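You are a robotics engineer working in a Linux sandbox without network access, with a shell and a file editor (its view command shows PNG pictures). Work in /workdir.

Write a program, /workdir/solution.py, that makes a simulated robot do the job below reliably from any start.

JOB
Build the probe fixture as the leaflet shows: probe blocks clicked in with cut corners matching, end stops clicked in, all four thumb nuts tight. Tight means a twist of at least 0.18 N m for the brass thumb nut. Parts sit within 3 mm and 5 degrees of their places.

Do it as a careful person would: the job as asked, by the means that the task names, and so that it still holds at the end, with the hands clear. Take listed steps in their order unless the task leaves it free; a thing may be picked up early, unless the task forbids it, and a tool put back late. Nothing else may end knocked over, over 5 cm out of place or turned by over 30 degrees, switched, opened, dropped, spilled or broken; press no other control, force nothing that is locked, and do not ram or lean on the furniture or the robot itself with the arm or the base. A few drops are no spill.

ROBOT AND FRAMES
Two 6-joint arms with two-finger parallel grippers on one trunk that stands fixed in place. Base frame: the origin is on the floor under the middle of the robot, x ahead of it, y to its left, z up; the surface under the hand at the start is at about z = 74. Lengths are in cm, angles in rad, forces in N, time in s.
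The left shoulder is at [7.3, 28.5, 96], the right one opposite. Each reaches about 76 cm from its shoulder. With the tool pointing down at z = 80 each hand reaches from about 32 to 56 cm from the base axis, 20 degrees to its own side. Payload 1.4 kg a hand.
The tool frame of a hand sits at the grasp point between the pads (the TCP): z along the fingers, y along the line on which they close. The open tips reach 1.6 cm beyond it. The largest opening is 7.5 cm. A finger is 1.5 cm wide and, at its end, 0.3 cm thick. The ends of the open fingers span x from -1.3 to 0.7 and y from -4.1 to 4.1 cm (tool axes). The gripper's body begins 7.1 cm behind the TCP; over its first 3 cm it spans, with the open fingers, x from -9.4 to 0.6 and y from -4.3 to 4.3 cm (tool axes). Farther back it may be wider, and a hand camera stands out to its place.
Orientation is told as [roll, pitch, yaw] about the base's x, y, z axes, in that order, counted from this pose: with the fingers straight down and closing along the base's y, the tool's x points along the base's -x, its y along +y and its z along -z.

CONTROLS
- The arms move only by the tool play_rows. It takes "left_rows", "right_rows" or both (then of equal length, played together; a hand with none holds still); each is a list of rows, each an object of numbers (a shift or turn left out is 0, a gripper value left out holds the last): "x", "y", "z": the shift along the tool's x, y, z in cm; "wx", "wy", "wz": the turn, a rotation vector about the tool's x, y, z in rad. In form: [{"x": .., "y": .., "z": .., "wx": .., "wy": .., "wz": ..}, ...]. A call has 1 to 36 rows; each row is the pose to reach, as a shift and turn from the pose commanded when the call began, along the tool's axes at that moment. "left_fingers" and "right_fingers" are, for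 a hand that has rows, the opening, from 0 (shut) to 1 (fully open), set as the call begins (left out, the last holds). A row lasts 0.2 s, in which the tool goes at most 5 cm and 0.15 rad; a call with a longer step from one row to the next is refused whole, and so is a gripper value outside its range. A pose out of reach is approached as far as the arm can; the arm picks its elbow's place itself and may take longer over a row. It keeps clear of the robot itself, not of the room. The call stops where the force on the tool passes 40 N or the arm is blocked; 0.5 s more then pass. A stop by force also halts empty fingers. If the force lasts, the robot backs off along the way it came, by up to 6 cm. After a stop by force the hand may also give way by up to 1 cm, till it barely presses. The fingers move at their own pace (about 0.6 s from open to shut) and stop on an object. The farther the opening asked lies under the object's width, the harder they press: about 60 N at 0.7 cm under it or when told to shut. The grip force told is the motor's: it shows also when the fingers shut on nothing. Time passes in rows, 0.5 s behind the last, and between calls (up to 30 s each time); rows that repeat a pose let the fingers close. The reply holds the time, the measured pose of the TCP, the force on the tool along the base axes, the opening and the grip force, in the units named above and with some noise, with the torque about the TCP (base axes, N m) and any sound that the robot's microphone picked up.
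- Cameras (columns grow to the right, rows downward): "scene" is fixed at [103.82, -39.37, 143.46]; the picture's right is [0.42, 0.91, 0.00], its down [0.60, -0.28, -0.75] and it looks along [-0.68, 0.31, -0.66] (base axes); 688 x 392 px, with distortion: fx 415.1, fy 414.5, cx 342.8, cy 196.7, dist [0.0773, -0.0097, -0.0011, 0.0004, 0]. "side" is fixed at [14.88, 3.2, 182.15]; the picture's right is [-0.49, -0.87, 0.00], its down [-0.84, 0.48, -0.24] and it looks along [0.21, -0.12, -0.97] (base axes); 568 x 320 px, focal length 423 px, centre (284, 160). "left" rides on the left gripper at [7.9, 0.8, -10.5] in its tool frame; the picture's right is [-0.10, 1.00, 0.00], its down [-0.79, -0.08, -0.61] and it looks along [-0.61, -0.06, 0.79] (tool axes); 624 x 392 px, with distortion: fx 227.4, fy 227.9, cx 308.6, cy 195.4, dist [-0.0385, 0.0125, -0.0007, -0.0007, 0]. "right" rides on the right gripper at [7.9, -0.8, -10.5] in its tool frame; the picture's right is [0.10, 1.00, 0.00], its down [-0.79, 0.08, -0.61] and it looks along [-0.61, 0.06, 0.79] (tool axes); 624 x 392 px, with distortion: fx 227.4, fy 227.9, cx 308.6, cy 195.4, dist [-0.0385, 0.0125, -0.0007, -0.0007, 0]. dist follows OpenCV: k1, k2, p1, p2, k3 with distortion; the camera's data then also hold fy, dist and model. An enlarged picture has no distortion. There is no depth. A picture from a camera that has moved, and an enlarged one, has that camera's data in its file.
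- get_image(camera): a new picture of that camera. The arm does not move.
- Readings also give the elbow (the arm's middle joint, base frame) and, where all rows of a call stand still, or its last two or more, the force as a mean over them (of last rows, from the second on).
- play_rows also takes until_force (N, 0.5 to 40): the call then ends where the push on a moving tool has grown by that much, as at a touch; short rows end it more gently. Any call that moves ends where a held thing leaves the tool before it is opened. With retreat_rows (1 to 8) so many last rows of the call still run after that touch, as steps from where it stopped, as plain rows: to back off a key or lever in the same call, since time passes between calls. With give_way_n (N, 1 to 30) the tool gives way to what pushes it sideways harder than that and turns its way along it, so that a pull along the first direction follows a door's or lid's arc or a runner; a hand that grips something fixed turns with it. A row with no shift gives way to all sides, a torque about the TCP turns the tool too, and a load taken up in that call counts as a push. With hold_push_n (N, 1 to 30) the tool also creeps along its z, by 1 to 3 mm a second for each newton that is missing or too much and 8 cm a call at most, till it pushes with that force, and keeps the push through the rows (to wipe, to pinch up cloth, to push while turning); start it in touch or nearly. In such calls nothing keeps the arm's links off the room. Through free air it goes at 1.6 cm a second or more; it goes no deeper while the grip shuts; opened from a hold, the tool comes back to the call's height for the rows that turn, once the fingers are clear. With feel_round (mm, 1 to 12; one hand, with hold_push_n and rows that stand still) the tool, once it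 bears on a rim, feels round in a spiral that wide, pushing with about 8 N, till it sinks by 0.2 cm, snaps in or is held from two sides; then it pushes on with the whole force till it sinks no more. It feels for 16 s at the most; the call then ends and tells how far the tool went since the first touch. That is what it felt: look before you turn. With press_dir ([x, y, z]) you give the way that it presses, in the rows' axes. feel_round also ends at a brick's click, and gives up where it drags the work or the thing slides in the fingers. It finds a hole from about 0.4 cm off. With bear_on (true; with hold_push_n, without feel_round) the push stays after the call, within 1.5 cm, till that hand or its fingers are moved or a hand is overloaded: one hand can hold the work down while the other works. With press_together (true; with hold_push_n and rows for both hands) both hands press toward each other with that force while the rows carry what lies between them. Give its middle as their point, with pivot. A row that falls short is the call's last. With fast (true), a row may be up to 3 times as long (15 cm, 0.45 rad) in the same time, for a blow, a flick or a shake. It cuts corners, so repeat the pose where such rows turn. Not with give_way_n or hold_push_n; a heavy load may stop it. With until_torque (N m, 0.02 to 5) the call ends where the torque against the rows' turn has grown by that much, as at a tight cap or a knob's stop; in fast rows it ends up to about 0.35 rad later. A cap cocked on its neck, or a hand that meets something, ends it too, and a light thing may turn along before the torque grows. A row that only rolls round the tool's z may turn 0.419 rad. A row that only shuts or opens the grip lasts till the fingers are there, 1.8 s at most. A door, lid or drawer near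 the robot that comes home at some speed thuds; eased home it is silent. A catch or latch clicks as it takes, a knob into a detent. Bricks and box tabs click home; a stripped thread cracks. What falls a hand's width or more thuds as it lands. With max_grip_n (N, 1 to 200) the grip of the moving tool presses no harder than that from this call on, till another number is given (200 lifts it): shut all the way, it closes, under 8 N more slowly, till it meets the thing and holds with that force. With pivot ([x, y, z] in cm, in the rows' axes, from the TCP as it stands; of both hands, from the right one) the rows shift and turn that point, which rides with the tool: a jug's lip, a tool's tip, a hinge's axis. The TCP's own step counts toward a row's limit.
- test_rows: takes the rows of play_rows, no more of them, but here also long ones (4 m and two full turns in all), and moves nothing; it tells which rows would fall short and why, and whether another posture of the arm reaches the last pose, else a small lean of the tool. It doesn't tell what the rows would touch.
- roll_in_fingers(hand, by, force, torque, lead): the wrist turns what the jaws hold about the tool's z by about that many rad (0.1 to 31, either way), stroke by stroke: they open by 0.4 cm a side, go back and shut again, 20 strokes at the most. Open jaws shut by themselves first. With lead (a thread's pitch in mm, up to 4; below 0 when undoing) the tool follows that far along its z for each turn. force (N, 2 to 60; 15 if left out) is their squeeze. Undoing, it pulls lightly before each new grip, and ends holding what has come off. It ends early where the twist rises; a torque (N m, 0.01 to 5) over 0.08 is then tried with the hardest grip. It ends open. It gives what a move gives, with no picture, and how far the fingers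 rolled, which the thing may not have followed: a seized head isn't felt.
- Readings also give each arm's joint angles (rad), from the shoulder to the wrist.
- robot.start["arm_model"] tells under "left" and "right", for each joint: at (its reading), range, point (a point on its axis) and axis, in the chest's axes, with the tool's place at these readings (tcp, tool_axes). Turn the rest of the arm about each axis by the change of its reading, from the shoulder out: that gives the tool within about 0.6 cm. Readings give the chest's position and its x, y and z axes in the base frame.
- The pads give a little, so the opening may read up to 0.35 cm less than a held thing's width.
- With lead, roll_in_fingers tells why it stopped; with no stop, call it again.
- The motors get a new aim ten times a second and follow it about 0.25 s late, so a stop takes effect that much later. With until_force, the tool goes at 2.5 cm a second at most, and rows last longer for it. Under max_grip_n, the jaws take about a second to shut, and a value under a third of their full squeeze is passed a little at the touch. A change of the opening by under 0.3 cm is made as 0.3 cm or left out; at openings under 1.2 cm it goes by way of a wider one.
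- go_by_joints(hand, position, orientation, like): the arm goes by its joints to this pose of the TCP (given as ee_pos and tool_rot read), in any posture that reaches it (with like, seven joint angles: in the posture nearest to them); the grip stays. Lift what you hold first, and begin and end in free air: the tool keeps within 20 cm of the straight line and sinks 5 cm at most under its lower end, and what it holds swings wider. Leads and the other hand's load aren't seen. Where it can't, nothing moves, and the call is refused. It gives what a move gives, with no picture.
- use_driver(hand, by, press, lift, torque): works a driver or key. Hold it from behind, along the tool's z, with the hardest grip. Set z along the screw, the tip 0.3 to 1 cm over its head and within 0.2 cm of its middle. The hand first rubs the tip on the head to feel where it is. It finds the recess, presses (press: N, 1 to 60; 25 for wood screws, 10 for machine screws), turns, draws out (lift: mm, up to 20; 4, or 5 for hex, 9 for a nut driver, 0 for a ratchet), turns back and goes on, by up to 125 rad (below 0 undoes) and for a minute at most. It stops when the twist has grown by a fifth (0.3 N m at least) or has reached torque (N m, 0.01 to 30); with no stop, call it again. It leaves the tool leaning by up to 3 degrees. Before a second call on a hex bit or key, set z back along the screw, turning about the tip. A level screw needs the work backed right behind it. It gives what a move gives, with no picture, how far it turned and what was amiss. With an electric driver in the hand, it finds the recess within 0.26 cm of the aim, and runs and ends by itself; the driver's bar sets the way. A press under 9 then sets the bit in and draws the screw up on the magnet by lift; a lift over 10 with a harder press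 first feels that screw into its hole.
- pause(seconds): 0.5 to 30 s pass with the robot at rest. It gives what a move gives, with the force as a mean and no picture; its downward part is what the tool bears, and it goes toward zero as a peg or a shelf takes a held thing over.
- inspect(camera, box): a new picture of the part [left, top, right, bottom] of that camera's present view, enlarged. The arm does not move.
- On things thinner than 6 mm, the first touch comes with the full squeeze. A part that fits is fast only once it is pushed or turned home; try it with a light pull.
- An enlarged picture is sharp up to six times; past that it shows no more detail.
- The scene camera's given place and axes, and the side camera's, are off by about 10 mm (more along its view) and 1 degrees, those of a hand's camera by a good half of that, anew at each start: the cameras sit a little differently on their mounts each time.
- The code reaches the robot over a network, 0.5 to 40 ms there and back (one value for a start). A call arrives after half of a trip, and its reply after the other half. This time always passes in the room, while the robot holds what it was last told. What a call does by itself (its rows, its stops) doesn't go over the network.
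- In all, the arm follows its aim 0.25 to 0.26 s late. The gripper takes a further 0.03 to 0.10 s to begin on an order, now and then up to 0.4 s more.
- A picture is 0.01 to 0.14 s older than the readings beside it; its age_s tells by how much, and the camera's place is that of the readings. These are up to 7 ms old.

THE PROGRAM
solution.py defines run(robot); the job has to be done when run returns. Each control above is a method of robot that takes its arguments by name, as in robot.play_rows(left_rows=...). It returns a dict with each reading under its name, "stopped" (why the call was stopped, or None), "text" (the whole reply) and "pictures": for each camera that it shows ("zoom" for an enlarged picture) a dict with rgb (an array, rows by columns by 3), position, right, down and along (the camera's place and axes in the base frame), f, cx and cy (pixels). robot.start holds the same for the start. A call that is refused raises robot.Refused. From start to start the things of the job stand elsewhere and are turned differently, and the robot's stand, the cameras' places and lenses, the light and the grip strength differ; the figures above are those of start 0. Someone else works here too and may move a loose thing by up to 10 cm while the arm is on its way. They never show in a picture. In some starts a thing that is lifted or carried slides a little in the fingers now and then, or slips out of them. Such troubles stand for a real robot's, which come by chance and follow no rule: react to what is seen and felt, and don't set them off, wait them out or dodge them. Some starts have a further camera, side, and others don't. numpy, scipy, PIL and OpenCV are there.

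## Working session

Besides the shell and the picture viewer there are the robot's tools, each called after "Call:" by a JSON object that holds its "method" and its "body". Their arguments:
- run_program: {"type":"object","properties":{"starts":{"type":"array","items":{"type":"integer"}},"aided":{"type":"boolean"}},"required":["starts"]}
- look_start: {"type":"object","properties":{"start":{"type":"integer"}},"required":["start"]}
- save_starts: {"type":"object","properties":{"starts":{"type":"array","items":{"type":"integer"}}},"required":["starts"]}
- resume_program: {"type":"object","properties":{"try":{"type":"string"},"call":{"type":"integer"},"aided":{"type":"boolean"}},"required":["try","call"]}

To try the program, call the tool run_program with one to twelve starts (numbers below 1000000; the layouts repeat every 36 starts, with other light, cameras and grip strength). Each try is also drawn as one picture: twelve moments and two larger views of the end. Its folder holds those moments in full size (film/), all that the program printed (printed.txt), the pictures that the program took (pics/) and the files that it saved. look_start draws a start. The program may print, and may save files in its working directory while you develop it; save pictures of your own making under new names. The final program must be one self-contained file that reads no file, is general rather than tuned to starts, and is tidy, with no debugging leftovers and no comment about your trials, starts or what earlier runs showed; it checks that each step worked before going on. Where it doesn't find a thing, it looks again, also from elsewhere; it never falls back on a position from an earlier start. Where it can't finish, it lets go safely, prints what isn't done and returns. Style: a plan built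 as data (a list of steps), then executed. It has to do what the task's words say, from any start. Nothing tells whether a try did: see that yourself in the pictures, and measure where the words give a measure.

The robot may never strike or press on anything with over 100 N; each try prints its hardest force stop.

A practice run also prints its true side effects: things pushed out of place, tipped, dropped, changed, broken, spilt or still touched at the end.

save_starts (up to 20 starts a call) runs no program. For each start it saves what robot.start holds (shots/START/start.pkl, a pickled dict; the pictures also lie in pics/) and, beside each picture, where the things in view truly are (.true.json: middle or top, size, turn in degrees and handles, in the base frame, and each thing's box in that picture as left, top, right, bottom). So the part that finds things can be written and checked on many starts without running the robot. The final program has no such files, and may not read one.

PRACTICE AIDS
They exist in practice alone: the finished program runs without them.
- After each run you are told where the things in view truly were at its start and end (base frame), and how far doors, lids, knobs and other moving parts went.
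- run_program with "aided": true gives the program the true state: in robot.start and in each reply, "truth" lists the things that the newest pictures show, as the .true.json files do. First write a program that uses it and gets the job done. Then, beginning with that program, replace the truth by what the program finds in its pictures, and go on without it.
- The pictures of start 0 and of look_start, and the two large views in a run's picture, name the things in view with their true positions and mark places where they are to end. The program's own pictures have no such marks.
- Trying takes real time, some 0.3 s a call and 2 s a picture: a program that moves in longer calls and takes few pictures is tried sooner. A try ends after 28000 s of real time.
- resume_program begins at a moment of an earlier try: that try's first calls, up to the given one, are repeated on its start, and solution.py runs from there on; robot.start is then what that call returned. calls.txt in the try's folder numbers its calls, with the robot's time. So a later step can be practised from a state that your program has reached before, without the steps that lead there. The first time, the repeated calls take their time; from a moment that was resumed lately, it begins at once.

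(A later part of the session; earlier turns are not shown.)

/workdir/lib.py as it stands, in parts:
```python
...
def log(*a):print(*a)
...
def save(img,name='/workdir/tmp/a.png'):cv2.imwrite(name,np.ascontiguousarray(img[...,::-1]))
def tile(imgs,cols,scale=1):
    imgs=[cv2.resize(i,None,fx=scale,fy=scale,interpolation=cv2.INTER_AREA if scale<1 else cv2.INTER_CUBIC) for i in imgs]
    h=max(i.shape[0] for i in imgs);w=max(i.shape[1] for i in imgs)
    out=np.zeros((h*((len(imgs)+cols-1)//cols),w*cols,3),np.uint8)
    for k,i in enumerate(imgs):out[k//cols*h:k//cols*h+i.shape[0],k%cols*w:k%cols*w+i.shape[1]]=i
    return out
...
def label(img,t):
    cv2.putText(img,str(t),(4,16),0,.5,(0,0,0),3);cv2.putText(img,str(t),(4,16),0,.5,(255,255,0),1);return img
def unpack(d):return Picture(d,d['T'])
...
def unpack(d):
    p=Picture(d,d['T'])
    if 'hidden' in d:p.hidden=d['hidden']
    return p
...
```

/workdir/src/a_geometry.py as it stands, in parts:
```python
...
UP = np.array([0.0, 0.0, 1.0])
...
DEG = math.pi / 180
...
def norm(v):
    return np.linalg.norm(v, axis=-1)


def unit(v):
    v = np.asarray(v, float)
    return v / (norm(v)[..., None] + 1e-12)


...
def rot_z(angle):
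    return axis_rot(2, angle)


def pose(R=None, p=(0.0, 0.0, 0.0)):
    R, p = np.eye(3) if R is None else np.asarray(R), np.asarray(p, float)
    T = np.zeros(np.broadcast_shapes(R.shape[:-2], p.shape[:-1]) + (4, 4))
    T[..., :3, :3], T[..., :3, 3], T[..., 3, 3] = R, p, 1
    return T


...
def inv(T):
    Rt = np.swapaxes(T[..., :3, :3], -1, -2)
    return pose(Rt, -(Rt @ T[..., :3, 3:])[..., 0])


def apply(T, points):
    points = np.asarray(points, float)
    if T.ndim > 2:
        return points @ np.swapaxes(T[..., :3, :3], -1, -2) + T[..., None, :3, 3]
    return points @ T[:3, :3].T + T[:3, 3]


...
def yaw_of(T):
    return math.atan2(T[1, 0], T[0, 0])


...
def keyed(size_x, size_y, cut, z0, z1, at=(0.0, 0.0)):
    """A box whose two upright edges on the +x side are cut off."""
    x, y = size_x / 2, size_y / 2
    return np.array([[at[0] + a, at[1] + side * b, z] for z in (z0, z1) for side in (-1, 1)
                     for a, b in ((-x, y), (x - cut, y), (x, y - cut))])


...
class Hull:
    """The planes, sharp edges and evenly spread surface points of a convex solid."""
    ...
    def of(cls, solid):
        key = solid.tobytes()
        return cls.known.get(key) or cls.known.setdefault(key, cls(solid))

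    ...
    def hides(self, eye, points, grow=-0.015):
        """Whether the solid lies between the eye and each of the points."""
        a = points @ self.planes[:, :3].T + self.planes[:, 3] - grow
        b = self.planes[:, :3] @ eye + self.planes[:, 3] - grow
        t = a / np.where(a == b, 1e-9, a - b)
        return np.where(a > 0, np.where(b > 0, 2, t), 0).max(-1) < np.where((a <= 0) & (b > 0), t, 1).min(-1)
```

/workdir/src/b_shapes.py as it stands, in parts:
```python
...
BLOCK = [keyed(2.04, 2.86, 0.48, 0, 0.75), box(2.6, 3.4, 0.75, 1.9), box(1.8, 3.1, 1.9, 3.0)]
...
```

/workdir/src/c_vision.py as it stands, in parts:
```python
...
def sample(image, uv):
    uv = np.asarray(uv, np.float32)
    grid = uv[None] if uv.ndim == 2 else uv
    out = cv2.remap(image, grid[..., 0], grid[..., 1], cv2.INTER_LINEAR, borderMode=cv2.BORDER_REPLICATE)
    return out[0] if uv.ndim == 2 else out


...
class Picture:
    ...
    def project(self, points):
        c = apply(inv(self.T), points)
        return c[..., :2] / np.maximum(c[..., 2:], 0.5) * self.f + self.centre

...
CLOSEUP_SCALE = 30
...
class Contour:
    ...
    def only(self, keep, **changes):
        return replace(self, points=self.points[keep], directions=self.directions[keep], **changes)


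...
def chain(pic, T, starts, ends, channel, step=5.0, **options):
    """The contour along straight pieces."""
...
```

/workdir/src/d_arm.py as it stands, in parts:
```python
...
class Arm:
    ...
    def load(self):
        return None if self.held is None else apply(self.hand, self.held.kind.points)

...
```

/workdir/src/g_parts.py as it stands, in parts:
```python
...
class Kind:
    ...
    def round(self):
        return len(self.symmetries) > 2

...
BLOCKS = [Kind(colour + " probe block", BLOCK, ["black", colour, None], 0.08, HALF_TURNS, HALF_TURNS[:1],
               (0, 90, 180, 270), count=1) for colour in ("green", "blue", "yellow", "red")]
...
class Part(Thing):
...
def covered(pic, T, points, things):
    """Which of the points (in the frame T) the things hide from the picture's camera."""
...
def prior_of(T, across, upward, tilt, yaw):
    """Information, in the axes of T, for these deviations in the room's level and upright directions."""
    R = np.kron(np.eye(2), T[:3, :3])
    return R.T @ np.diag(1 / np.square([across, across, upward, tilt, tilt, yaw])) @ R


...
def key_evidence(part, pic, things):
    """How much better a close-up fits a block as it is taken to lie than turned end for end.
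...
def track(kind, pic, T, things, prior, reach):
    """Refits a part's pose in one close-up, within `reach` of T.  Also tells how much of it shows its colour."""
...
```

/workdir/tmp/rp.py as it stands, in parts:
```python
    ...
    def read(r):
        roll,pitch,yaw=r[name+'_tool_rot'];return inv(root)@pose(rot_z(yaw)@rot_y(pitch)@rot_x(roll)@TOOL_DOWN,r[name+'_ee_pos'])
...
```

```bash
cd /workdir && cat src/d_arm.py
```

```text
# ---------------------------------------------------------------- the arms

SHOULDER, UPPER_ARM, FOREARM, FOREARM_BEND, WRIST_LINK = 2.0, 26.4, 25.224, 0.24017, 7.39
WRIST_TO_TCP = np.array([4.40, 0.0, 16.64])
REAL_JOINTS = [0, 1, 3, 4, 5, 6]
FRICTION = np.array([0.15, 0.33, 0.2, 0.2, 0.27, 0.27]) * DEG
STIFFNESS = np.array([80.0, 80.0, 80.0, 10.0, 10.0, 10.0])  # of the joints' springs, N m per rad
MAX_OPENING = 7.5
PAD = np.array([-0.05, 0.0, 0.95])  # the middle of a finger's end, in the tool's frame
ROW_KEYS = ("x", "y", "z", "wx", "wy", "wz")


def forward(q, side):
    """Tool pose, joint places and joint axes in the arm's own frame; q may hold many postures."""
    q = np.asarray(q, float)
    plane = rot_z(side * q[..., 0])
    pitch = np.cumsum(q[..., 1:4], -1)
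    shoulder = SHOULDER * plane[..., 0]
    elbow = shoulder + UPPER_ARM * (plane @ rot_y(pitch[..., 0]))[..., 2]
    wrist = elbow + FOREARM * (plane @ rot_y(pitch[..., 1] - FOREARM_BEND))[..., 2]
    link = plane @ rot_y(pitch[..., 2])
    centre = wrist + WRIST_LINK * link[..., 2]
    hand = link @ rot_x(side * (q[..., 4] - math.pi / 2))
    R = hand @ rot_z(side * q[..., 5])
    places = np.stack([0 * shoulder, shoulder, elbow, wrist, centre, centre], -2)
    axes = np.stack([side * plane[..., 2]] + [plane[..., 1]] * 3 + [side * hand[..., 0], side * hand[..., 2]], -2)
    return pose(R, centre + R @ WRIST_TO_TCP), places, axes


def inverse(T, side):
    """Joint angles for tool poses in the arm's own frame; NaN where out of reach."""
    R = T[..., :3, :3]
    centre = T[..., :3, 3] - R @ WRIST_TO_TCP
    heading = np.arctan2(centre[..., 1], centre[..., 0])
    local = rot_z(-heading) @ R
    swing = -np.arcsin(np.clip(local[..., 1, 2], -1, 1))
    pitch = np.arctan2(local[..., 0, 2], local[..., 2, 2]) % (2 * math.pi)
    rest = rot_x(-swing) @ rot_y(-pitch) @ local
    out = norm(centre[..., :2]) - SHOULDER - WRIST_LINK * np.sin(pitch)
    up = centre[..., 2] - WRIST_LINK * np.cos(pitch)
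    cosine = (out ** 2 + up ** 2 - UPPER_ARM ** 2 - FOREARM ** 2) / (2 * UPPER_ARM * FOREARM)
    bend = np.arccos(np.where(np.abs(cosine) < 1, cosine, np.nan))
    lean = np.arctan2(out, up) - np.arctan2(FOREARM * np.sin(bend), UPPER_ARM + FOREARM * np.cos(bend))
    elbow = bend + FOREARM_BEND
    return np.stack([side * heading, lean, elbow, pitch - lean - elbow, side * swing + math.pi / 2,
                     side * np.arctan2(rest[..., 1, 0], rest[..., 0, 0])], -1)


def gravity_torques(T, places, axes):
    """Rough joint torques (N m) of the links' weight."""
    hand = T[..., :3, 3] + T[..., :3, :3] @ np.array([-3.8, 0.0, -11.7])
    middles = (places[..., 1:4, :] + places[..., 2:5, :]) / 2
    links = [(1.2, middles[..., 0, :], 2), (1.0, middles[..., 1, :], 3), (0.45, middles[..., 2, :], 4), (1.2, hand, 6)]
    torque = np.zeros(axes.shape[:-1])
    for mass, middle, borne_by in links:
        lever = middle[..., None, :] - places[..., :borne_by, :]
        torque[..., :borne_by] += 0.098 * mass * np.cross(axes[..., :borne_by, :], -lever)[..., 2]
    return torque


def twists(frame):
    """Matrix that turns a small motion in a frame's own axes into the same motion in the outer ones."""
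    R, p = frame[..., :3, :3], frame[..., :3, 3]
    turn = np.concatenate([np.cross(p[..., None], R, axis=-2), R], -2)
    return np.concatenate([np.concatenate([R, 0 * R], -2), turn], -1)


def softened(information, scatter):
    """The information that is left of a measurement with this much scatter on top."""
    return np.linalg.solve(np.eye(6) + information @ scatter, information)


class ArmModel:
    """Turns joint readings into true poses, and learns how from sights of the board and the fingertips."""

    MOUNT, EYE, OFFSET, SAG, PLAY = (slice(6 * i, 6 * i + 6) for i in range(5))
    SPREAD = np.r_[3.0, 3.0, 1.5, 0.6 * DEG, 1.0 * DEG, 6 * DEG,
                   0.5, 0.5, 0.9, 0.6 * DEG, 0.6 * DEG, 0.6 * DEG,
                   np.array([1e-3, 0.7, 0.7, 2.5, 2.5, 2.5]) * DEG,
                   np.array([1e-3, 0.05, 0.1, 0.25, 0.4, 0.2]) * DEG,
                   np.array([1e-3, 1e-3, 1e-3, 0.2, 0.15, 0.15]) * DEG]
    SCATTER = np.diag(np.square([0.04, 0.04, 0.04, 0.1 * DEG, 0.1 * DEG, 0.1 * DEG]))
    FINGER_SCATTER = np.diag(np.square([0.02, 0.02, 0.03, 0.2 * DEG, 0.5 * DEG, 0.2 * DEG]))

    def __init__(self, side, mount, eye):
        self.side, self.told_mount, self.told_eye = side, mount, eye
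        self.sights, self.fingers = [], []
        self.covariance = np.diag(self.SPREAD ** 2)
        self.set(np.zeros(30))

    def set(self, x):
        self.x = x
        self.mount, self.eye = self.told_mount @ motion(x[self.MOUNT]), self.told_eye @ motion(x[self.EYE])

    def bend(self, q):
        torque = gravity_torques(*forward(q, self.side))
        return self.x[self.OFFSET] + self.x[self.SAG] * torque + self.x[self.PLAY] * np.tanh(torque / 0.08)

    def tool(self, q):
        return self.mount @ forward(q + self.bend(q), self.side)[0]

    def joints(self, T):
        """The readings at which the tool truly is at T."""
        q = inverse(inv(self.mount) @ T, self.side)
        return q - self.bend(q - self.x[self.OFFSET])

    def camera_slopes(self, q):
        """Camera poses, and how each parameter moves them (about the board's origin, in its axes)."""
        torque = gravity_torques(*forward(q, self.side))
        T, places, axes = forward(q + self.bend(q), self.side)
        camera = self.mount @ T @ self.eye
        axes = axes @ self.mount[:3, :3].T
        joint = np.swapaxes(np.concatenate([np.cross(apply(self.mount, places), axes), axes], -1), -1, -2)
        blocks = [np.broadcast_to(twists(self.mount), joint.shape), twists(camera), joint,
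                  joint * torque[..., None, :], joint * np.tanh(torque / 0.08)[..., None, :]]
        return camera, np.concatenate(blocks, -1)

    def doubt(self, q):
        """Covariance of the board's pose as it will appear to the camera at q."""
        J = self.camera_slopes(q)[1]
        return J @ self.covariance @ J.T + self.SCATTER

    def add_sight(self, q, camera, information):
        self.sights.append((q, camera, softened(information, self.SCATTER)))
        del self.sights[12:-60]
        self.learn()

    def add_fingers(self, fit):
        """Takes in the tool's pose as fitted in the camera's frame."""
        self.fingers.append(fit)
        self.learn()

    def learn(self):
        for _ in range(3):
            A, b = np.diag(self.SPREAD ** -2), -self.x / self.SPREAD ** 2
            if self.sights:
                q, seen, weight = (np.array(column) for column in zip(*self.sights))
                camera, J = self.camera_slopes(q)
                E = camera @ inv(seen)
                error = np.c_[E[:, :3, 3], rotvec(E[:, :3, :3])]
                misfit = np.einsum("ni,nij,nj->n", error, weight, error)
                JW = np.swapaxes(J, 1, 2) @ weight / (1 + misfit / (12 + 2 * np.median(misfit)))[:, None, None]
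                A, b = A + (JW @ J).sum(0), b - (JW @ error[..., None]).sum(0)[:, 0]
            for fit in self.fingers:
                J, weight = twists(self.eye), softened(fit.information, self.FINGER_SCATTER)
                A[self.EYE, self.EYE] += J.T @ weight @ J
                b[self.EYE] -= J.T @ weight @ six(self.eye @ fit.T)
            self.covariance = np.linalg.inv(A)
            self.set(self.x + self.covariance @ b)


def eased(steps):
    """Fractions of a way, one a row, that start and end gently; no step exceeds 1 / steps."""
    if steps <= 0.3:
        return np.ones(1)
    n = int(math.ceil(1.25 * steps + 1.5))
    while True:
        t = (np.arange(n) + 0.5) / n
        speed = np.minimum(1, np.minimum(t * n / 1.6, (1 - t) * n / 2.6))
        if speed.max() / speed.sum() * steps <= 1:
            return np.cumsum(speed) / speed.sum()
        n += 1


class Arm:
    """One arm with its gripper and camera.  Poses are true ones, in the board's frame."""

    def __init__(self, robot, name, world_from_base):
        self.robot, self.name, self.side = robot, name, 1 if name == "right" else -1
        start = robot.start
        layout = start["arm_model"][name]
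        self.root = shift(*(np.array(start["chest position"]) + [*layout["point"][0][:2], layout["point"][1][2]]))
        self.limits = np.array(layout["range"])[REAL_JOINTS]
        self.take(start)
        self.lens = {k: v for k, v in start["pictures"][name].items() if k != "rgb"}
        self.frame = np.array(start["pictures"][name]["rgb"].shape[1::-1])
        eye = inv(self.root @ self.read) @ camera_pose(self.lens)
        self.model = ArmModel(self.side, world_from_base @ self.root, eye)
        self.aim = self.read
        self.correction = np.eye(4)
        self.latched, self.pushing, self.lag = False, 0.0, np.zeros(3)
        self.held = self.hand = self.grip_view = None   # the part in the fingers, its pose in the tool's frame, its picture

    def take(self, reply):
        """Stores a reply's readings."""
        self.reply = reply
        roll, pitch, yaw = reply[self.name + "_tool_rot"]
        R = rot_z(yaw) @ rot_y(pitch) @ rot_x(roll) @ TOOL_DOWN
        self.read = inv(self.root) @ pose(R, reply[self.name + "_ee_pos"])
        q, coarse = inverse(self.read, self.side), np.array(reply[self.name + "_joint angles"])[REAL_JOINTS]
        self.q = q if np.abs(q - coarse).max() < 0.02 else coarse
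        self.width = reply[self.name + "_gripper_width"]
        self.force = np.array(reply.get(self.name + "_mean force", reply[self.name + "_force"]))

    @property
    def tool(self):
        return self.correction @ self.model.tool(self.q)

    @property
    def camera(self):
        return self.tool @ self.model.eye

    @property
    def load(self):
        return None if self.held is None else apply(self.hand, self.held.kind.points)

    def joints(self, T):
        return self.model.joints(inv(self.correction) @ T)

    def slack(self, q):
        """How far postures stay from the joints' ends and from the stretched elbow; below 0 if unusable."""
        slack = np.minimum((q - self.limits[:, 0]).min(-1), (self.limits[:, 1] - q).min(-1))
        return np.nan_to_num(np.minimum(slack, (q[..., 2] - FOREARM_BEND - 0.1) / 2), nan=-1.0)

    def call(self, control, **arguments):
        """Uses one of the robot's controls, and listens for a catch that snaps shut or pops open."""
        reply = getattr(self.robot, control)(**arguments)
        for sound in re.findall("snap|pop", reply["text"]):
            log("heard", sound)
            self.latched = sound == "snap"
        return reply

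    def play(self, aims, opening=None, **options):
        """Sends the motors through these aims, a row or more each.  Returns why it stopped, if it did."""
        way = []
        for before, T in zip([self.aim, *aims], aims):
            step = six(inv(before) @ T)
            n = int(max(norm(step[:3]) / 4.8, norm(step[3:]) / 0.145)) + 1
            way += [before @ motion(step * (k + 1) / n) for k in range(n)]
        if opening is not None:
            options[self.name + "_fingers"] = float(np.clip(opening / MAX_OPENING, 0, 1))
        for first in range(0, len(way), 36):
            part = way[first:first + 36]
            rows = [dict(zip(ROW_KEYS, six(inv(self.aim) @ T).round(5).tolist())) for T in part]
            self.take(self.call("play_rows", **{self.name + "_rows": rows}, **options))
            self.aim = part[-1]
            stopped = self.reply["stopped"] or ("out of reach" if "out of reach" in self.reply["text"] else None)
            if stopped:
                log("stopped", stopped, re.findall("as the arm can.*", self.reply["text"]))
                self.relax()
                return stopped
        return None

    def relax(self):
        """Makes the pose that the arm has its aim, so that it presses on nothing."""
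        self.aim, self.pushing, name = self.read, 0.0, self.name
        self.take(self.call("go_by_joints", hand=name, position=self.reply[name + "_ee_pos"],
                            orientation=self.reply[name + "_tool_rot"], like=self.reply[name + "_joint angles"]))

    def grip(self, opening, rows=1, **options):
        self.play([self.aim] * rows, opening, **options)

    def lead_for(self, q, force, point):
        """How far the joints' aims must lie beyond q for the tool to exert a force (N) at a point."""
        _, places, axes = forward(q + self.model.bend(q), self.side)
        mount = self.correction @ self.model.mount
        moments = np.cross(np.expand_dims(point, -2) - apply(mount, places), force) / 100
        return (axes @ mount[:3, :3].T * moments).sum(-1) / STIFFNESS

    def strain(self, q, rows, hold):
        """Moves the joints' aims straight to q, wherever the joints themselves are held."""
        now = inverse(self.aim, self.side)
        now = np.where(np.isfinite(now), now, self.q)
        way = np.linspace(now, q, int(max(rows, np.abs(q - now).sum() / 0.05 + 1)) + 1)[1:]
        return self.play(forward([*way, *[q] * hold], self.side)[0])

    def bearing(self, q, push=0.0):
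        """The joints' lead with which the tool bears its load and pushes it down with so many newtons."""
        middle, weight = (PAD, 0.0) if self.held is None else (apply(self.hand, self.held.kind.middle), self.held.kind.weight)
        T = self.correction @ self.model.tool(q)
        return self.lead_for(q, UP * (weight - push), T[..., :3, 3] + T[..., :3, :3] @ middle)

    def push(self, force):
        """Pushes straight down from where the tool stands."""
        self.pushing = force
        return self.strain(self.q + self.bearing(self.q, force), 2, 1)

    def aims_through(self, postures, speed=1.0, push=0.0):
        """Timed aims that take the joints through the postures; they lead each joint by its friction."""
        way = np.array([self.q, *postures])
        fine = np.concatenate([np.linspace(a, b, 8, endpoint=False) for a, b in zip(way, way[1:])] + [way[-1:]])
        T = forward(fine, self.side)[0]
        steps = inv(T[:-1]) @ T[1:]
        cost = np.maximum(norm(steps[:, :3, 3]) / 3.9, norm(rotvec(steps[:, :3, :3])) / 0.12) / speed
        total = np.r_[0, np.cumsum(cost + 1e-9)]
        marks = eased(total[-1]) * total[-1]
        rows = np.stack([np.interp(marks, total, column) for column in fine.T], -1)
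        lead = np.nan_to_num(inverse(self.aim, self.side) - self.q) - self.bearing(self.q, self.pushing)
        lead, self.pushing = np.clip(lead, -4 * FRICTION, 4 * FRICTION), push
        bound, aims = np.maximum(FRICTION, np.abs(lead)), []
        low, high = np.where(lead < 0, -bound, -FRICTION), np.where(lead > 0, bound, FRICTION)
        for row, step in zip(rows, np.diff(rows, axis=0, prepend=self.q[None])):
            fade = np.exp(-np.abs(step).max() / 0.15)
            low, high = -FRICTION + (low + FRICTION) * fade, FRICTION + (high - FRICTION) * fade
            lead = np.clip(lead + 5 * step, low, high)
            aims.append(row + lead)
        return forward(np.array(aims) + self.bearing(rows, push), self.side)[0]

    def line(self, T, start=None):
        """Postures along the straight way of the tool to T."""
        start = self.tool if start is None else start
        way = six(inv(start) @ T)
        n = int(max(norm(way[:3]) / 1.5, norm(way[3:]) / 0.1)) + 1
        return self.joints(np.array([start @ motion(way * (k + 1) / n) for k in range(n)]))

    def follow(self, postures, speed=1.0, push=0.0, **options):
        if (self.slack(np.array(postures)) < 0).any():
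            raise Trouble("the way is out of reach")
        self.lag = np.zeros(3)
        return self.play(self.aims_through(postures, speed, push), **options)

    def rise(self, height, speed=0.6):
        """Lifts the tool straight up, or as far as the arm reaches."""
        way = self.line(shift(z=height) @ self.tool)
        way = way[np.cumprod(self.slack(way) > 0.005) > 0]
        if len(way):
            self.follow(way, speed)

    def miss(self, T, point=PAD):
        """How far a point of the tool is from where the pose T has it."""
        return apply(self.tool, point) - apply(T, point)

    def step_to(self, T, point=PAD):
        """A short, slow move to T, aimed off by what a point of the tool has missed by in the steps before."""
        q = self.joints(shift(*-self.lag) @ T)
        if self.slack(q) < 0:
            raise Trouble("the way is out of reach")
        if self.strain(q + self.bearing(q), 5, 0):
            raise Trouble(f"the {self.name} arm was stopped on its way")
        miss = self.miss(T, point)
        self.lag, self.pushing = np.clip(self.lag + 0.6 * miss, -0.3, 0.3), 0.0
        return miss

    def look(self, points=None, border=6.0, max_zoom=6.0):
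        """A picture from the hand camera, enlarged to the points (the whole view if left out)."""
        low, high = np.zeros(2), self.frame.astype(float)
        if points is not None:
            c = apply(inv(self.camera), points)
            xy = np.clip(c[:, :2] / np.maximum(c[:, 2:], 1.0), -1.6, 1.6)
            r2 = (xy ** 2).sum(1, keepdims=True)
            xy = xy * (1 + self.lens["dist"][0] * r2 + self.lens["dist"][1] * r2 ** 2)
            uv = xy * self.lens["f"] + [self.lens["cx"], self.lens["cy"]]
            a, b = np.clip(uv.min(0) - border, low, high), np.clip(uv.max(0) + border, low, high)
            half = np.maximum((b - a) / 2, self.frame / max_zoom / 2.4)
            middle = np.clip((a + b) / 2, half, high - half)
            low, high = middle - half, middle + half
        data = self.call("inspect", camera=self.name, box=[round(float(v), 1) for v in (*low, *high)])["pictures"]["zoom"]
        pic = Picture(data, self.camera)
        pic.paint([apply(self.tool, solid) for solid in gripper_solids(self.width)],
                  pic.f * (0.008 if self.model.fingers else 0.09), pic.hidden)
        return pic


    def look_at(self, point, span=7):
        """A close-up of the square of this width around a point."""
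        return self.look(point + box(span - 2, span - 2, -2, 2)).closeup(point, span)
```

```bash
cd /workdir && export OMP_NUM_THREADS=1 && cat > tmp/kv.py <<'EOF'
exec(open('/workdir/lib.py').read())
truth={2:(-61,-2),5:(-130,-179),21:(-102,-35),14:(25,124),19:(77,129),24:(33,-90),12:(-137,-175)}
imgs=[]
for s in [int(a) for a in sys.argv[1:]]:
    out=pickle.load(open(f'runs/031_start{s}/out.pkl','rb'))
    for name,T,d in out:
        p=unpack(d)
        img=cv2.resize(p.rgb[30:180,30:180],None,fx=1.4,fy=1.4,interpolation=cv2.INTER_CUBIC)
        t=truth[s][name.startswith('green')]+90
        if abs((yaw_of(T)/DEG-t+180)%360-180)>90:T=T@pose(rot_z(math.pi))
        w=unit(apply(inv(T),p.T[:3,3]))
        imgs.append(label(img,f"{s} az{math.degrees(math.atan2(w[1],w[0])):.0f} el{math.degrees(math.asin(w[2])):.0f}"))
    print(s,len(out),[ (n[:3],round(yaw_of(T)/DEG)) for n,T,d in out[::7]],[t+90 for t in truth[s]])
save(tile(imgs,7))
EOF
rm -f tmp/a.png; python3 tmp/kv.py 5 21 19
```

```text
5 14 [('gre', -89), ('yel', -40)] [-40, -89]
21 14 [('gre', 55), ('yel', 168)] [-12, 55]
19 14 [('gre', 39), ('yel', 167)] [167, 219]
```

View /workdir/tmp/a.png

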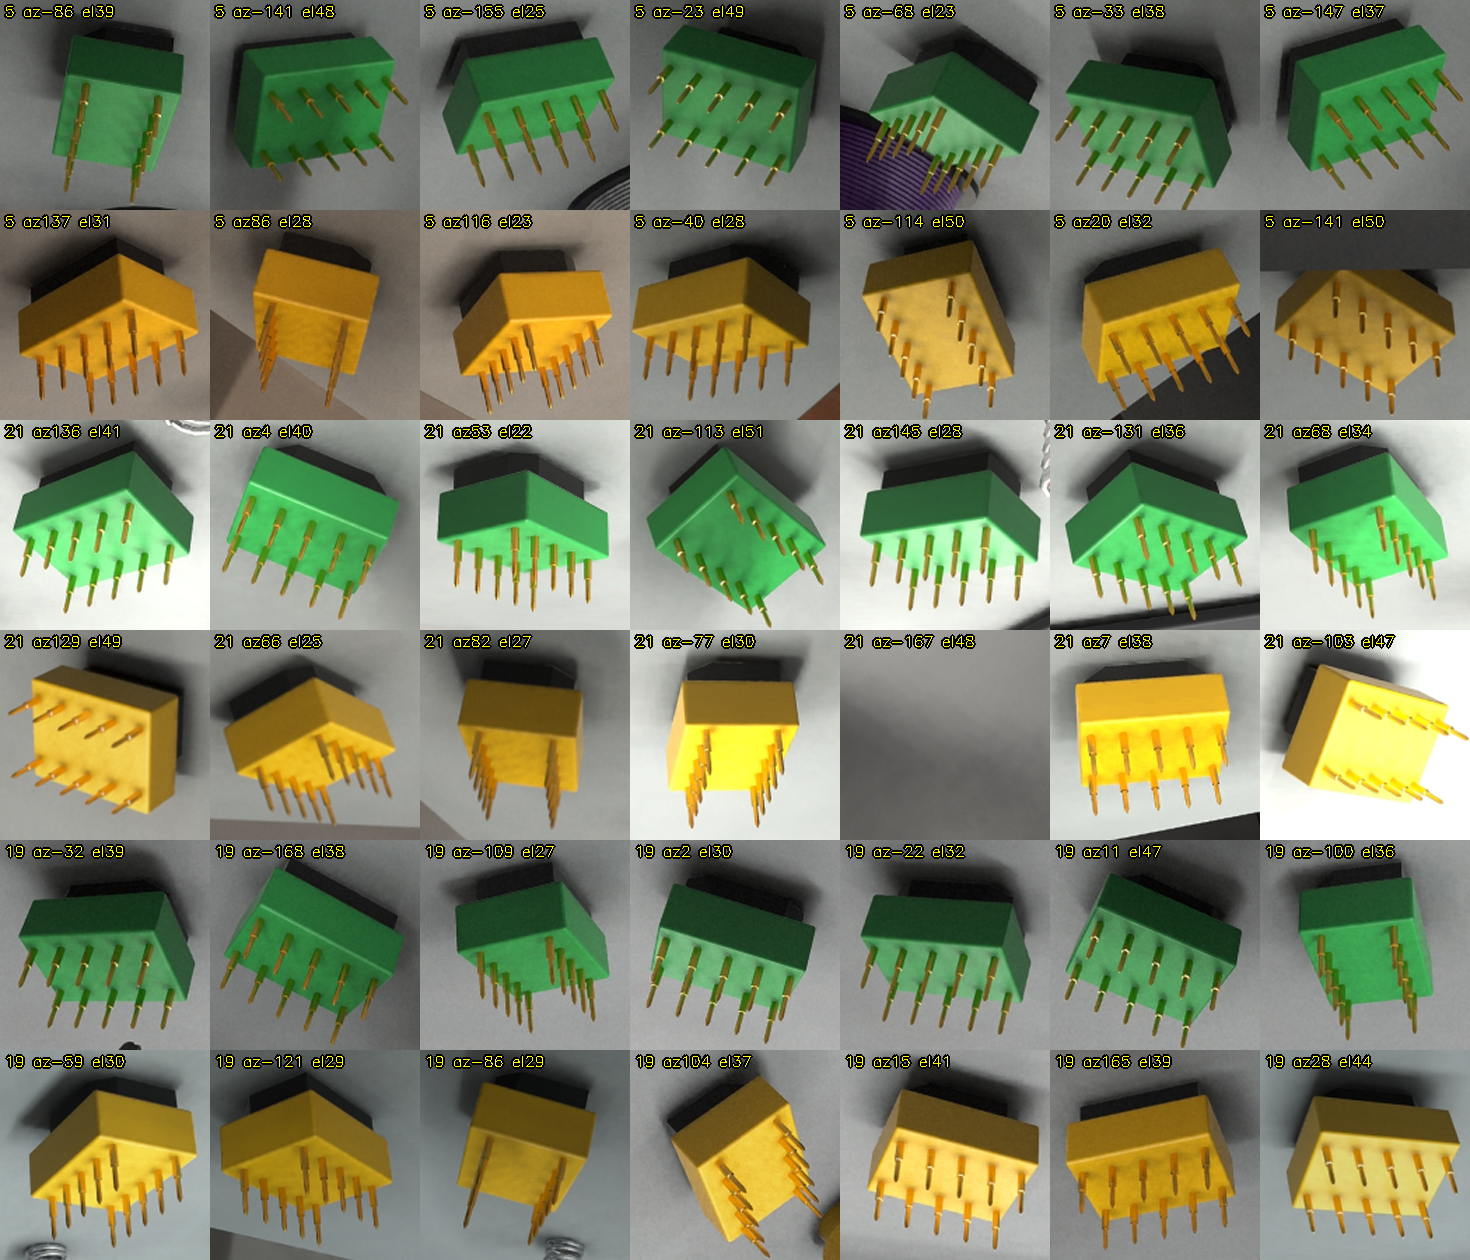

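```bash
cd /workdir && export OMP_NUM_THREADS=1 && sed -n 1,176p src/a_geometry.py
```

```text
"""Builds the probe fixture: probe blocks, springs, floating plate, thumb nuts, end stops.

All work is done in the frame of the fixture's base board: origin on the table under the board's
middle, x away from the robot, y to its left, z up; lengths in cm.  Each arm calibrates itself
against the board with its hand camera, finds the parts by fitting their shapes to pictures, and
plans grasps (with regrasps on the table where needed) against a height map of the workplace.
"""
import copy
import functools
import itertools
import math
import re
from dataclasses import dataclass, field, replace

import cv2
import numpy as np
from scipy.spatial import ConvexHull
from scipy.spatial.transform import Rotation

cv2.setNumThreads(1)

# ---------------------------------------------------------------- geometry

UP = np.array([0.0, 0.0, 1.0])
TOOL_DOWN = np.diag([-1.0, 1.0, -1.0])
DEG = math.pi / 180


class Trouble(Exception):
    """A step did not work out; it may be tried again."""


def norm(v):
    return np.linalg.norm(v, axis=-1)


def unit(v):
    v = np.asarray(v, float)
    return v / (norm(v)[..., None] + 1e-12)


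def rot(v):
    return cv2.Rodrigues(np.asarray(v, float).reshape(3, 1))[0]


def rotvec(R):
    return Rotation.from_matrix(R).as_rotvec()


def axis_rot(axis, angle):
    """Rotation about a coordinate axis (0, 1, 2); the angle may be an array."""
    angle = np.asarray(angle, float)
    i, j = (axis + 1) % 3, (axis + 2) % 3
    R = np.zeros(angle.shape + (3, 3))
    R[..., axis, axis] = 1
    R[..., i, i] = R[..., j, j] = np.cos(angle)
    R[..., j, i] = np.sin(angle)
    R[..., i, j] = -R[..., j, i]
    return R


def rot_x(angle):
    return axis_rot(0, angle)


def rot_y(angle):
    return axis_rot(1, angle)


def rot_z(angle):
    return axis_rot(2, angle)


def pose(R=None, p=(0.0, 0.0, 0.0)):
    R, p = np.eye(3) if R is None else np.asarray(R), np.asarray(p, float)
    T = np.zeros(np.broadcast_shapes(R.shape[:-2], p.shape[:-1]) + (4, 4))
    T[..., :3, :3], T[..., :3, 3], T[..., 3, 3] = R, p, 1
    return T


def shift(x=0.0, y=0.0, z=0.0):
    return pose(None, (x, y, z))


def inv(T):
    Rt = np.swapaxes(T[..., :3, :3], -1, -2)
    return pose(Rt, -(Rt @ T[..., :3, 3:])[..., 0])


def apply(T, points):
    points = np.asarray(points, float)
    if T.ndim > 2:
        return points @ np.swapaxes(T[..., :3, :3], -1, -2) + T[..., None, :3, 3]
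    return points @ T[:3, :3].T + T[:3, 3]


def motion(x):
    """The pose for a shift and a rotation vector."""
    return pose(rot(x[3:]), x[:3])


def six(T):
    """The shift and rotation vector of a pose."""
    return np.r_[T[:3, 3], rotvec(T[:3, :3])]


def about(point, R):
    """The motion that turns by R about a point."""
    return pose(R, point - (R @ np.asarray(point, float)))


def turn_between(a, b):
    """The smallest rotation that takes direction a to direction b."""
    a, b = unit(a), unit(b)
    return rot(unit(np.cross(a, b)) * math.acos(np.clip(a @ b, -1, 1)))


def tilt_of(T):
    return math.acos(np.clip(T[2, 2], -1, 1))


def yaw_of(T):
    return math.atan2(T[1, 0], T[0, 0])


def box(size_x, size_y, z0, z1, at=(0.0, 0.0)):
    corners = ((-1, -1), (1, -1), (1, 1), (-1, 1))
    return np.array([[at[0] + a * size_x / 2, at[1] + b * size_y / 2, z] for z in (z0, z1) for a, b in corners])


def keyed(size_x, size_y, cut, z0, z1, at=(0.0, 0.0)):
    """A box whose two upright edges on the +x side are cut off."""
    x, y = size_x / 2, size_y / 2
    return np.array([[at[0] + a, at[1] + side * b, z] for z in (z0, z1) for side in (-1, 1)
                     for a, b in ((-x, y), (x - cut, y), (x, y - cut))])


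def ring(radius, z, at=(0.0, 0.0), n=32):
    t = np.arange(n) * 2 * math.pi / n
    return np.c_[at[0] + radius * np.cos(t), at[1] + radius * np.sin(t), np.full(n, z)]


def cylinder(radius, z0, z1, at=(0.0, 0.0), n=32):
    return np.r_[ring(radius, z0, at, n), ring(radius, z1, at, n)]


class Hull:
    """The planes, sharp edges and evenly spread surface points of a convex solid."""
    known = {}

    @classmethod
    def of(cls, solid):
        key = solid.tobytes()
        return cls.known.get(key) or cls.known.setdefault(key, cls(solid))

    def __init__(self, solid):
        hull = ConvexHull(solid)
        self.planes = np.unique(hull.equations.round(6), axis=0)
        i, k = np.nonzero(((hull.equations[:, None, :3] * hull.equations[hull.neighbors, :3]).sum(-1) < 0.5)
                          & (hull.neighbors > np.arange(len(hull.neighbors))[:, None]))
        self.edges = solid[np.stack([hull.simplices[i, (k + 1) % 3], hull.simplices[i, (k + 2) % 3]], 1)]
        self.sides = np.stack([hull.equations[i], hull.equations[hull.neighbors[i, k]]], 1)
        a, b, c = np.swapaxes(solid[hull.simplices], 0, 1)
        areas = np.cumsum(norm(np.cross(b - a, c - a))) / 2
        n = np.arange(1500)
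        facet = np.searchsorted(areas, (n + 0.5) / len(n) * areas[-1])
        u, v = np.sqrt(n * 0.7548777 % 1)[:, None], (n * 0.5698403 % 1)[:, None]
        self.points = (1 - u) * a[facet] + u * (1 - v) * b[facet] + u * v * c[facet]
        self.normals = hull.equations[facet, :3] * areas[-1] / len(n)

    def hides(self, eye, points, grow=-0.015):
        """Whether the solid lies between the eye and each of the points."""
        a = points @ self.planes[:, :3].T + self.planes[:, 3] - grow
        b = self.planes[:, :3] @ eye + self.planes[:, 3] - grow
        t = a / np.where(a == b, 1e-9, a - b)
        return np.where(a > 0, np.where(b > 0, 2, t), 0).max(-1) < np.where((a <= 0) & (b > 0), t, 1).min(-1)
```

```bash
cd /workdir && export OMP_NUM_THREADS=1 && cat > tmp/kp.py <<'EOF'
exec(open('/workdir/lib.py').read())
truth={2:(-61,-2),5:(-130,-179),21:(-102,-35),14:(25,124),19:(77,129),24:(33,-90),12:(-137,-175)}
data=[]
for s in truth:
    out=pickle.load(open(f'runs/031_start{s}/out.pkl','rb'))
    print(s,len(out),[ (n[:3],round(yaw_of(T)/DEG),T[2,:3]) for n,T,d in out[::7]],[t+90 for t in truth[s]])
    for name,T,d in out:
        p=unpack(d);kind=next(k for k in BLOCKS if k.name==name)
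        t=truth[s][name.startswith('green')]+90
        if abs((yaw_of(T)/DEG-t+180)%360-180)>90:T=T@pose(rot_z(math.pi))
        body=replace(kind,colours=[None,kind.colour,None])
        T2,fit,fill=track(body,p,T,[],prior_of(T,0.4,0.15,0.03,0.05),0.8)
        old=key_evidence(Part(name,kind.solids,T,kind=kind),p,[])
        data.append((s,name,T2,d,fit.matched,fill,old))
pickle.dump(data,open('tmp/keydata.pkl','wb'))
EOF
python3 tmp/kp.py
cat > tmp/ke.py <<'EOF'
exec(open('/workdir/lib.py').read())
data=pickle.load(open('tmp/keydata.pkl','rb'))
FOOT=BLOCK[0][[0,1,2,5,4,3]]
def ev(pic,T,things=(),dbg=None):
    grey=cv2.GaussianBlur(np.log(pic.rgb.mean(-1).astype(np.float32)+8),(0,0),0.9)
    slope=np.dstack([cv2.Sobel(grey,-1,*o) for o in ((1,0),(0,1))])/8
    res=[]
    for P in (T,T@pose(rot_z(math.pi))):
        c=chain(pic,P,np.r_[FOOT,FOOT],np.r_[np.roll(FOOT,1,0),FOOT+0.75*UP],None,1.0)
        eye=apply(inv(P),pic.T[:3,3])
        c=c.only(~(Hull.of(BLOCK[0]).hides(eye,c.points)|Hull.of(BLOCK[1]).hides(eye,c.points,0.08)|covered(pic,P,c.points,things)))
        uv=pic.project(apply(P,c.points));t=(pic.project(apply(P,c.points+0.01*c.directions))-uv)*100/CLOSEUP_SCALE
        n=np.c_[t[:,1],-t[:,0]]
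        res.append((uv,n))
    sc=[]
    for (uv,n),(ouv,on) in zip(res,res[::-1]):
        if len(uv)==0 or len(ouv)==0:return 0
        own=(norm(uv[:,None]-ouv).min(1)>3)&(sample(pic.hidden,uv)==0)
        if not own.any(): sc.append((0,0));continue
        uv,n=uv[own],n[own]
        offs=np.arange(-5,5.1,1)
        g=np.abs((sample(slope,uv[:,None]+unit(n)[:,None]*offs[:,None])*unit(n)[:,None]).sum(-1))
        v=g[:,3:8].max(1)-0.5*(g[:,:2].mean(1)+g[:,-2:].mean(1))
        v=np.clip(v/0.05,-0.3,1)
        sc.append(((v*norm(n)).sum(),norm(n).sum()))
        if dbg is not None:
            for a,b in zip(uv,v):cv2.circle(dbg,(int(a[0]*2+1),int(a[1]*2+1)),1,(255,0,0) if len(sc)==1 else (0,255,255),-1)
    return ((sc[0][0]-0.35*sc[0][1])-(sc[1][0]-0.35*sc[1][1]))/CLOSEUP_SCALE
rows=[];imgs=[]
for s,name,T,d,m,fill,old in data:
    p=unpack(d);w=unit(apply(inv(T),p.T[:3,3]))
    dbg=cv2.resize((255*(p.rgb/255.)**.6).astype(np.uint8),None,fx=2,fy=2)
    e=ev(p,T,dbg=dbg)
    az=math.degrees(math.atan2(abs(w[1]),w[0]));el=math.degrees(math.asin(w[2]))
    rows.append((az,el,e,old if old is not None else np.nan,s,m,fill))
    if e<0.1 and fill>.45:imgs.append(label(dbg[60:360,60:360].copy(),f"{s} az{az:.0f} el{el:.0f} {e:.2f}"))
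rows=np.array(rows);rows=rows[rows[:,6]>.45]
for lo,hi in ((-90,20),(20,32),(32,42),(42,90)):
    r=rows[(rows[:,1]>=lo)&(rows[:,1]<hi)];r=r[r[:,0].argsort()]
    print(lo,hi,' '.join(f"{a[0]:.0f}:{a[2]:.2f}/{a[3]:.1f}" for a in r))
save(tile(imgs[:20],5))
EOF
rm -f tmp/a.png; python3 tmp/ke.py
```

```text
2 14 [('gre', 13, array([1., 0., 0.])), ('yel', 28, array([ 0., -0.,  1.]))] [29, 88]
5 14 [('gre', -89, array([0., 0., 1.])), ('yel', -40, array([0., 0., 1.]))] [-40, -89]
21 14 [('gre', 55, array([-0.,  0.,  1.])), ('yel', 168, array([0., 0., 1.]))] [-12, 55]
14 14 [('gre', 33, array([ 0., -0.,  1.])), ('yel', 116, array([-0.47, -0.01,  0.88]))] [115, 214]
19 14 [('gre', 39, array([ 0., -0.,  1.])), ('yel', 167, array([-0., -0.,  1.]))] [167, 219]
24 14 [('gre', 0, array([-0., -0.,  1.])), ('yel', 124, array([-0.01, -0.01,  1.  ]))] [123, 0]
12 14 [('gre', -84, array([ 0., -0.,  1.])), ('yel', -47, array([-0., -0.,  1.]))] [-47, -85]
-90 20 52:1.26/0.7 91:0.06/0.0 145:1.00/0.4
20 32 3:0.38/0.2 12:0.10/-0.0 17:0.61/0.2 35:0.62/0.5 38:0.55/0.4 41:0.84/0.5 43:0.39/0.5 53:0.93/0.3 57:0.66/0.3 57:0.77/0.2 58:0.69/0.2 66:0.68/0.1 68:0.97/0.4 77:0.85/0.5 78:0.49/0.2 82:0.61/0.3 83:0.03/0.0 86:0.39/0.1 86:0.75/0.2 87:0.41/0.0 94:0.34/0.0 95:0.27/0.3 98:0.15/0.0 109:0.69/0.2 117:0.80/0.3 121:-0.30/0.1 122:0.55/0.4 122:0.86/0.1 138:0.67/0.3 147:1.05/0.5 153:0.68/0.3 154:0.63/0.1 157:0.80/0.4 157:0.89/0.1 163:-0.28/-0.0
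32 42 4:0.65/0.5 6:0.54/0.2 6:0.03/-0.2 10:0.45/0.3 16:0.21/0.3 20:-0.17/-0.1 22:0.41/0.1 28:0.32/0.0 31:0.17/0.1 33:0.36/0.2 38:0.56/0.3 49:0.24/0.2 55:0.46/0.2 59:0.68/0.1 69:0.55/0.3 71:0.44/0.3 86:0.56/0.3 90:0.70/0.2 90:0.56/0.3 100:0.50/0.2 104:0.24/-0.2 116:0.28/0.0 118:0.37/0.1 123:0.49/0.5 132:0.70/0.4 134:0.60/1.0 135:0.49/1.0 146:0.49/0.1 148:0.65/0.2 152:0.63/0.2 164:0.63/-0.0 166:0.59/0.1 168:0.73/0.1 180:0.10/0.0
42 90 6:0.37/0.3 12:0.08/0.2 15:0.15/0.3 21:0.00/0.2 22:0.22/0.2 28:0.06/-0.0 50:0.11/0.0 58:0.18/0.3 82:0.39/1.0 83:0.09/0.0 86:0.31/0.2 90:0.30/0.0 103:0.23/0.1 112:0.30/0.6 115:0.10/0.1 129:0.23/0.1 138:0.00/0.2 140:-0.09/0.0 141:0.36/0.4 151:0.01/0.2 161:0.40/0.4 174:0.64/0.2
```

View /workdir/tmp/a.png

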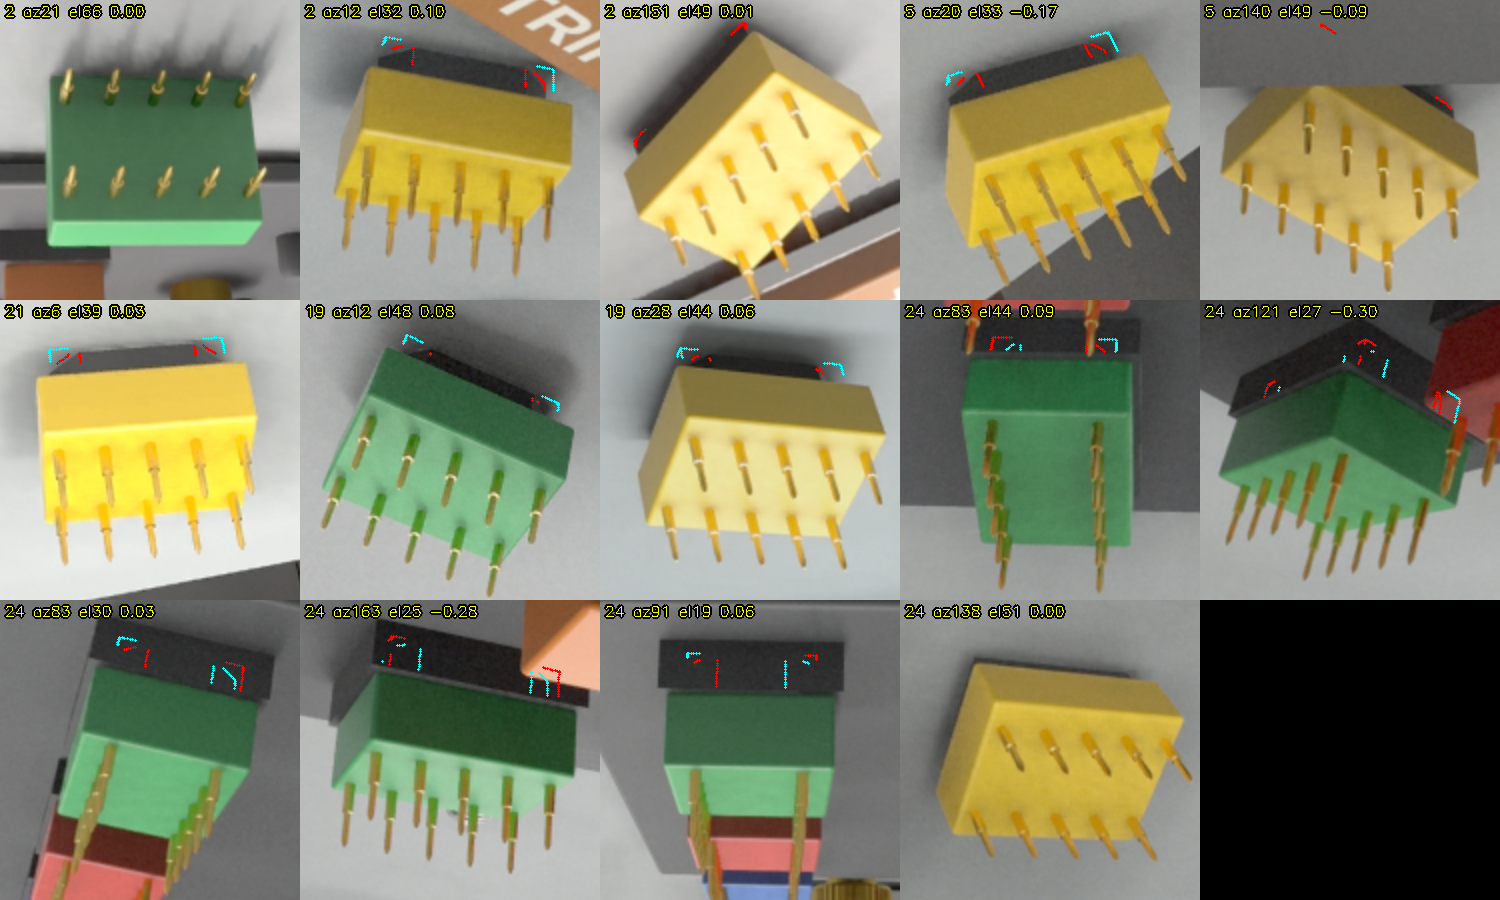

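```bash
cd /workdir && export OMP_NUM_THREADS=1 && python3 - <<'EOF'
src=open('tmp/ke.py').read().split('rows=[];imgs')[0]
exec(src)
data=[d for d in data if d[5]>.45 and not (d[0]==24 and d[1].startswith('green'))]
pics=[unpack(d[3]) for d in data]
els=np.array([math.degrees(math.asin(unit(apply(inv(d[2]),p.T[:3,3]))[2])) for d,p in zip(data,pics)])
for dz in (0,-0.04,-0.08,-0.12):
  for grow in (0,0.06,0.12):
    for cut in (0.48,0.56):
        BLOCK[0]=keyed(2.04+grow,2.86+grow,cut,dz,0.75);FOOT=BLOCK[0][[0,1,2,5,4,3]]
        e=np.array([ev(p,d[2]) for d,p in zip(data,pics)])[els<42]
        print(dz,grow,cut,round(e.mean(),2),np.sort(e)[:6])
EOF
```

```text
0 0 0.48 0.56 [-0.17  0.03  0.1   0.15  0.17  0.21]
0 0 0.56 0.6 [-0.21 -0.04  0.11  0.12  0.16  0.2 ]
0 0.06 0.48 0.5 [-0.24 -0.02  0.02  0.06  0.18  0.23]
0 0.06 0.56 0.59 [-0.1   0.04  0.05  0.1   0.13  0.3 ]
0 0.12 0.48 0.38 [-0.28 -0.27 -0.15 -0.11 -0.06 -0.05]
0 0.12 0.56 0.49 [-0.06 -0.06 -0.02 -0.01  0.05  0.07]
-0.04 0 0.48 0.49 [-0.18 -0.13 -0.04  0.08  0.08  0.1 ]
-0.04 0 0.56 0.55 [-0.07 -0.05 -0.02  0.09  0.11  0.15]
-0.04 0.06 0.48 0.38 [-0.32 -0.32 -0.26 -0.22 -0.15 -0.14]
-0.04 0.06 0.56 0.46 [-0.16 -0.15 -0.13 -0.06 -0.03  0.01]
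-0.04 0.12 0.48 0.24 [-0.38 -0.37 -0.31 -0.31 -0.28 -0.25]
-0.04 0.12 0.56 0.31 [-0.53 -0.39 -0.38 -0.35 -0.29 -0.28]
-0.08 0 0.48 0.39 [-0.35 -0.31 -0.3  -0.28 -0.18 -0.13]
-0.08 0 0.56 0.43 [-0.33 -0.31 -0.18 -0.12 -0.1  -0.09]
-0.08 0.06 0.48 0.28 [-0.37 -0.34 -0.33 -0.32 -0.31 -0.22]
-0.08 0.06 0.56 0.33 [-0.47 -0.47 -0.37 -0.35 -0.32 -0.2 ]
-0.08 0.12 0.48 0.21 [-0.44 -0.34 -0.33 -0.31 -0.29 -0.22]
-0.08 0.12 0.56 0.23 [-0.56 -0.55 -0.48 -0.47 -0.4  -0.35]
-0.12 0 0.48 0.33 [-0.43 -0.39 -0.39 -0.35 -0.34 -0.09]
-0.12 0 0.56 0.34 [-0.63 -0.5  -0.43 -0.42 -0.38 -0.17]
-0.12 0.06 0.48 0.27 [-0.37 -0.32 -0.3  -0.26 -0.23 -0.2 ]
-0.12 0.06 0.56 0.29 [-0.53 -0.49 -0.49 -0.45 -0.44 -0.26]
-0.12 0.12 0.48 0.22 [-0.4  -0.27 -0.26 -0.24 -0.23 -0.22]
-0.12 0.12 0.56 0.23 [-0.49 -0.47 -0.43 -0.39 -0.36 -0.32]
```

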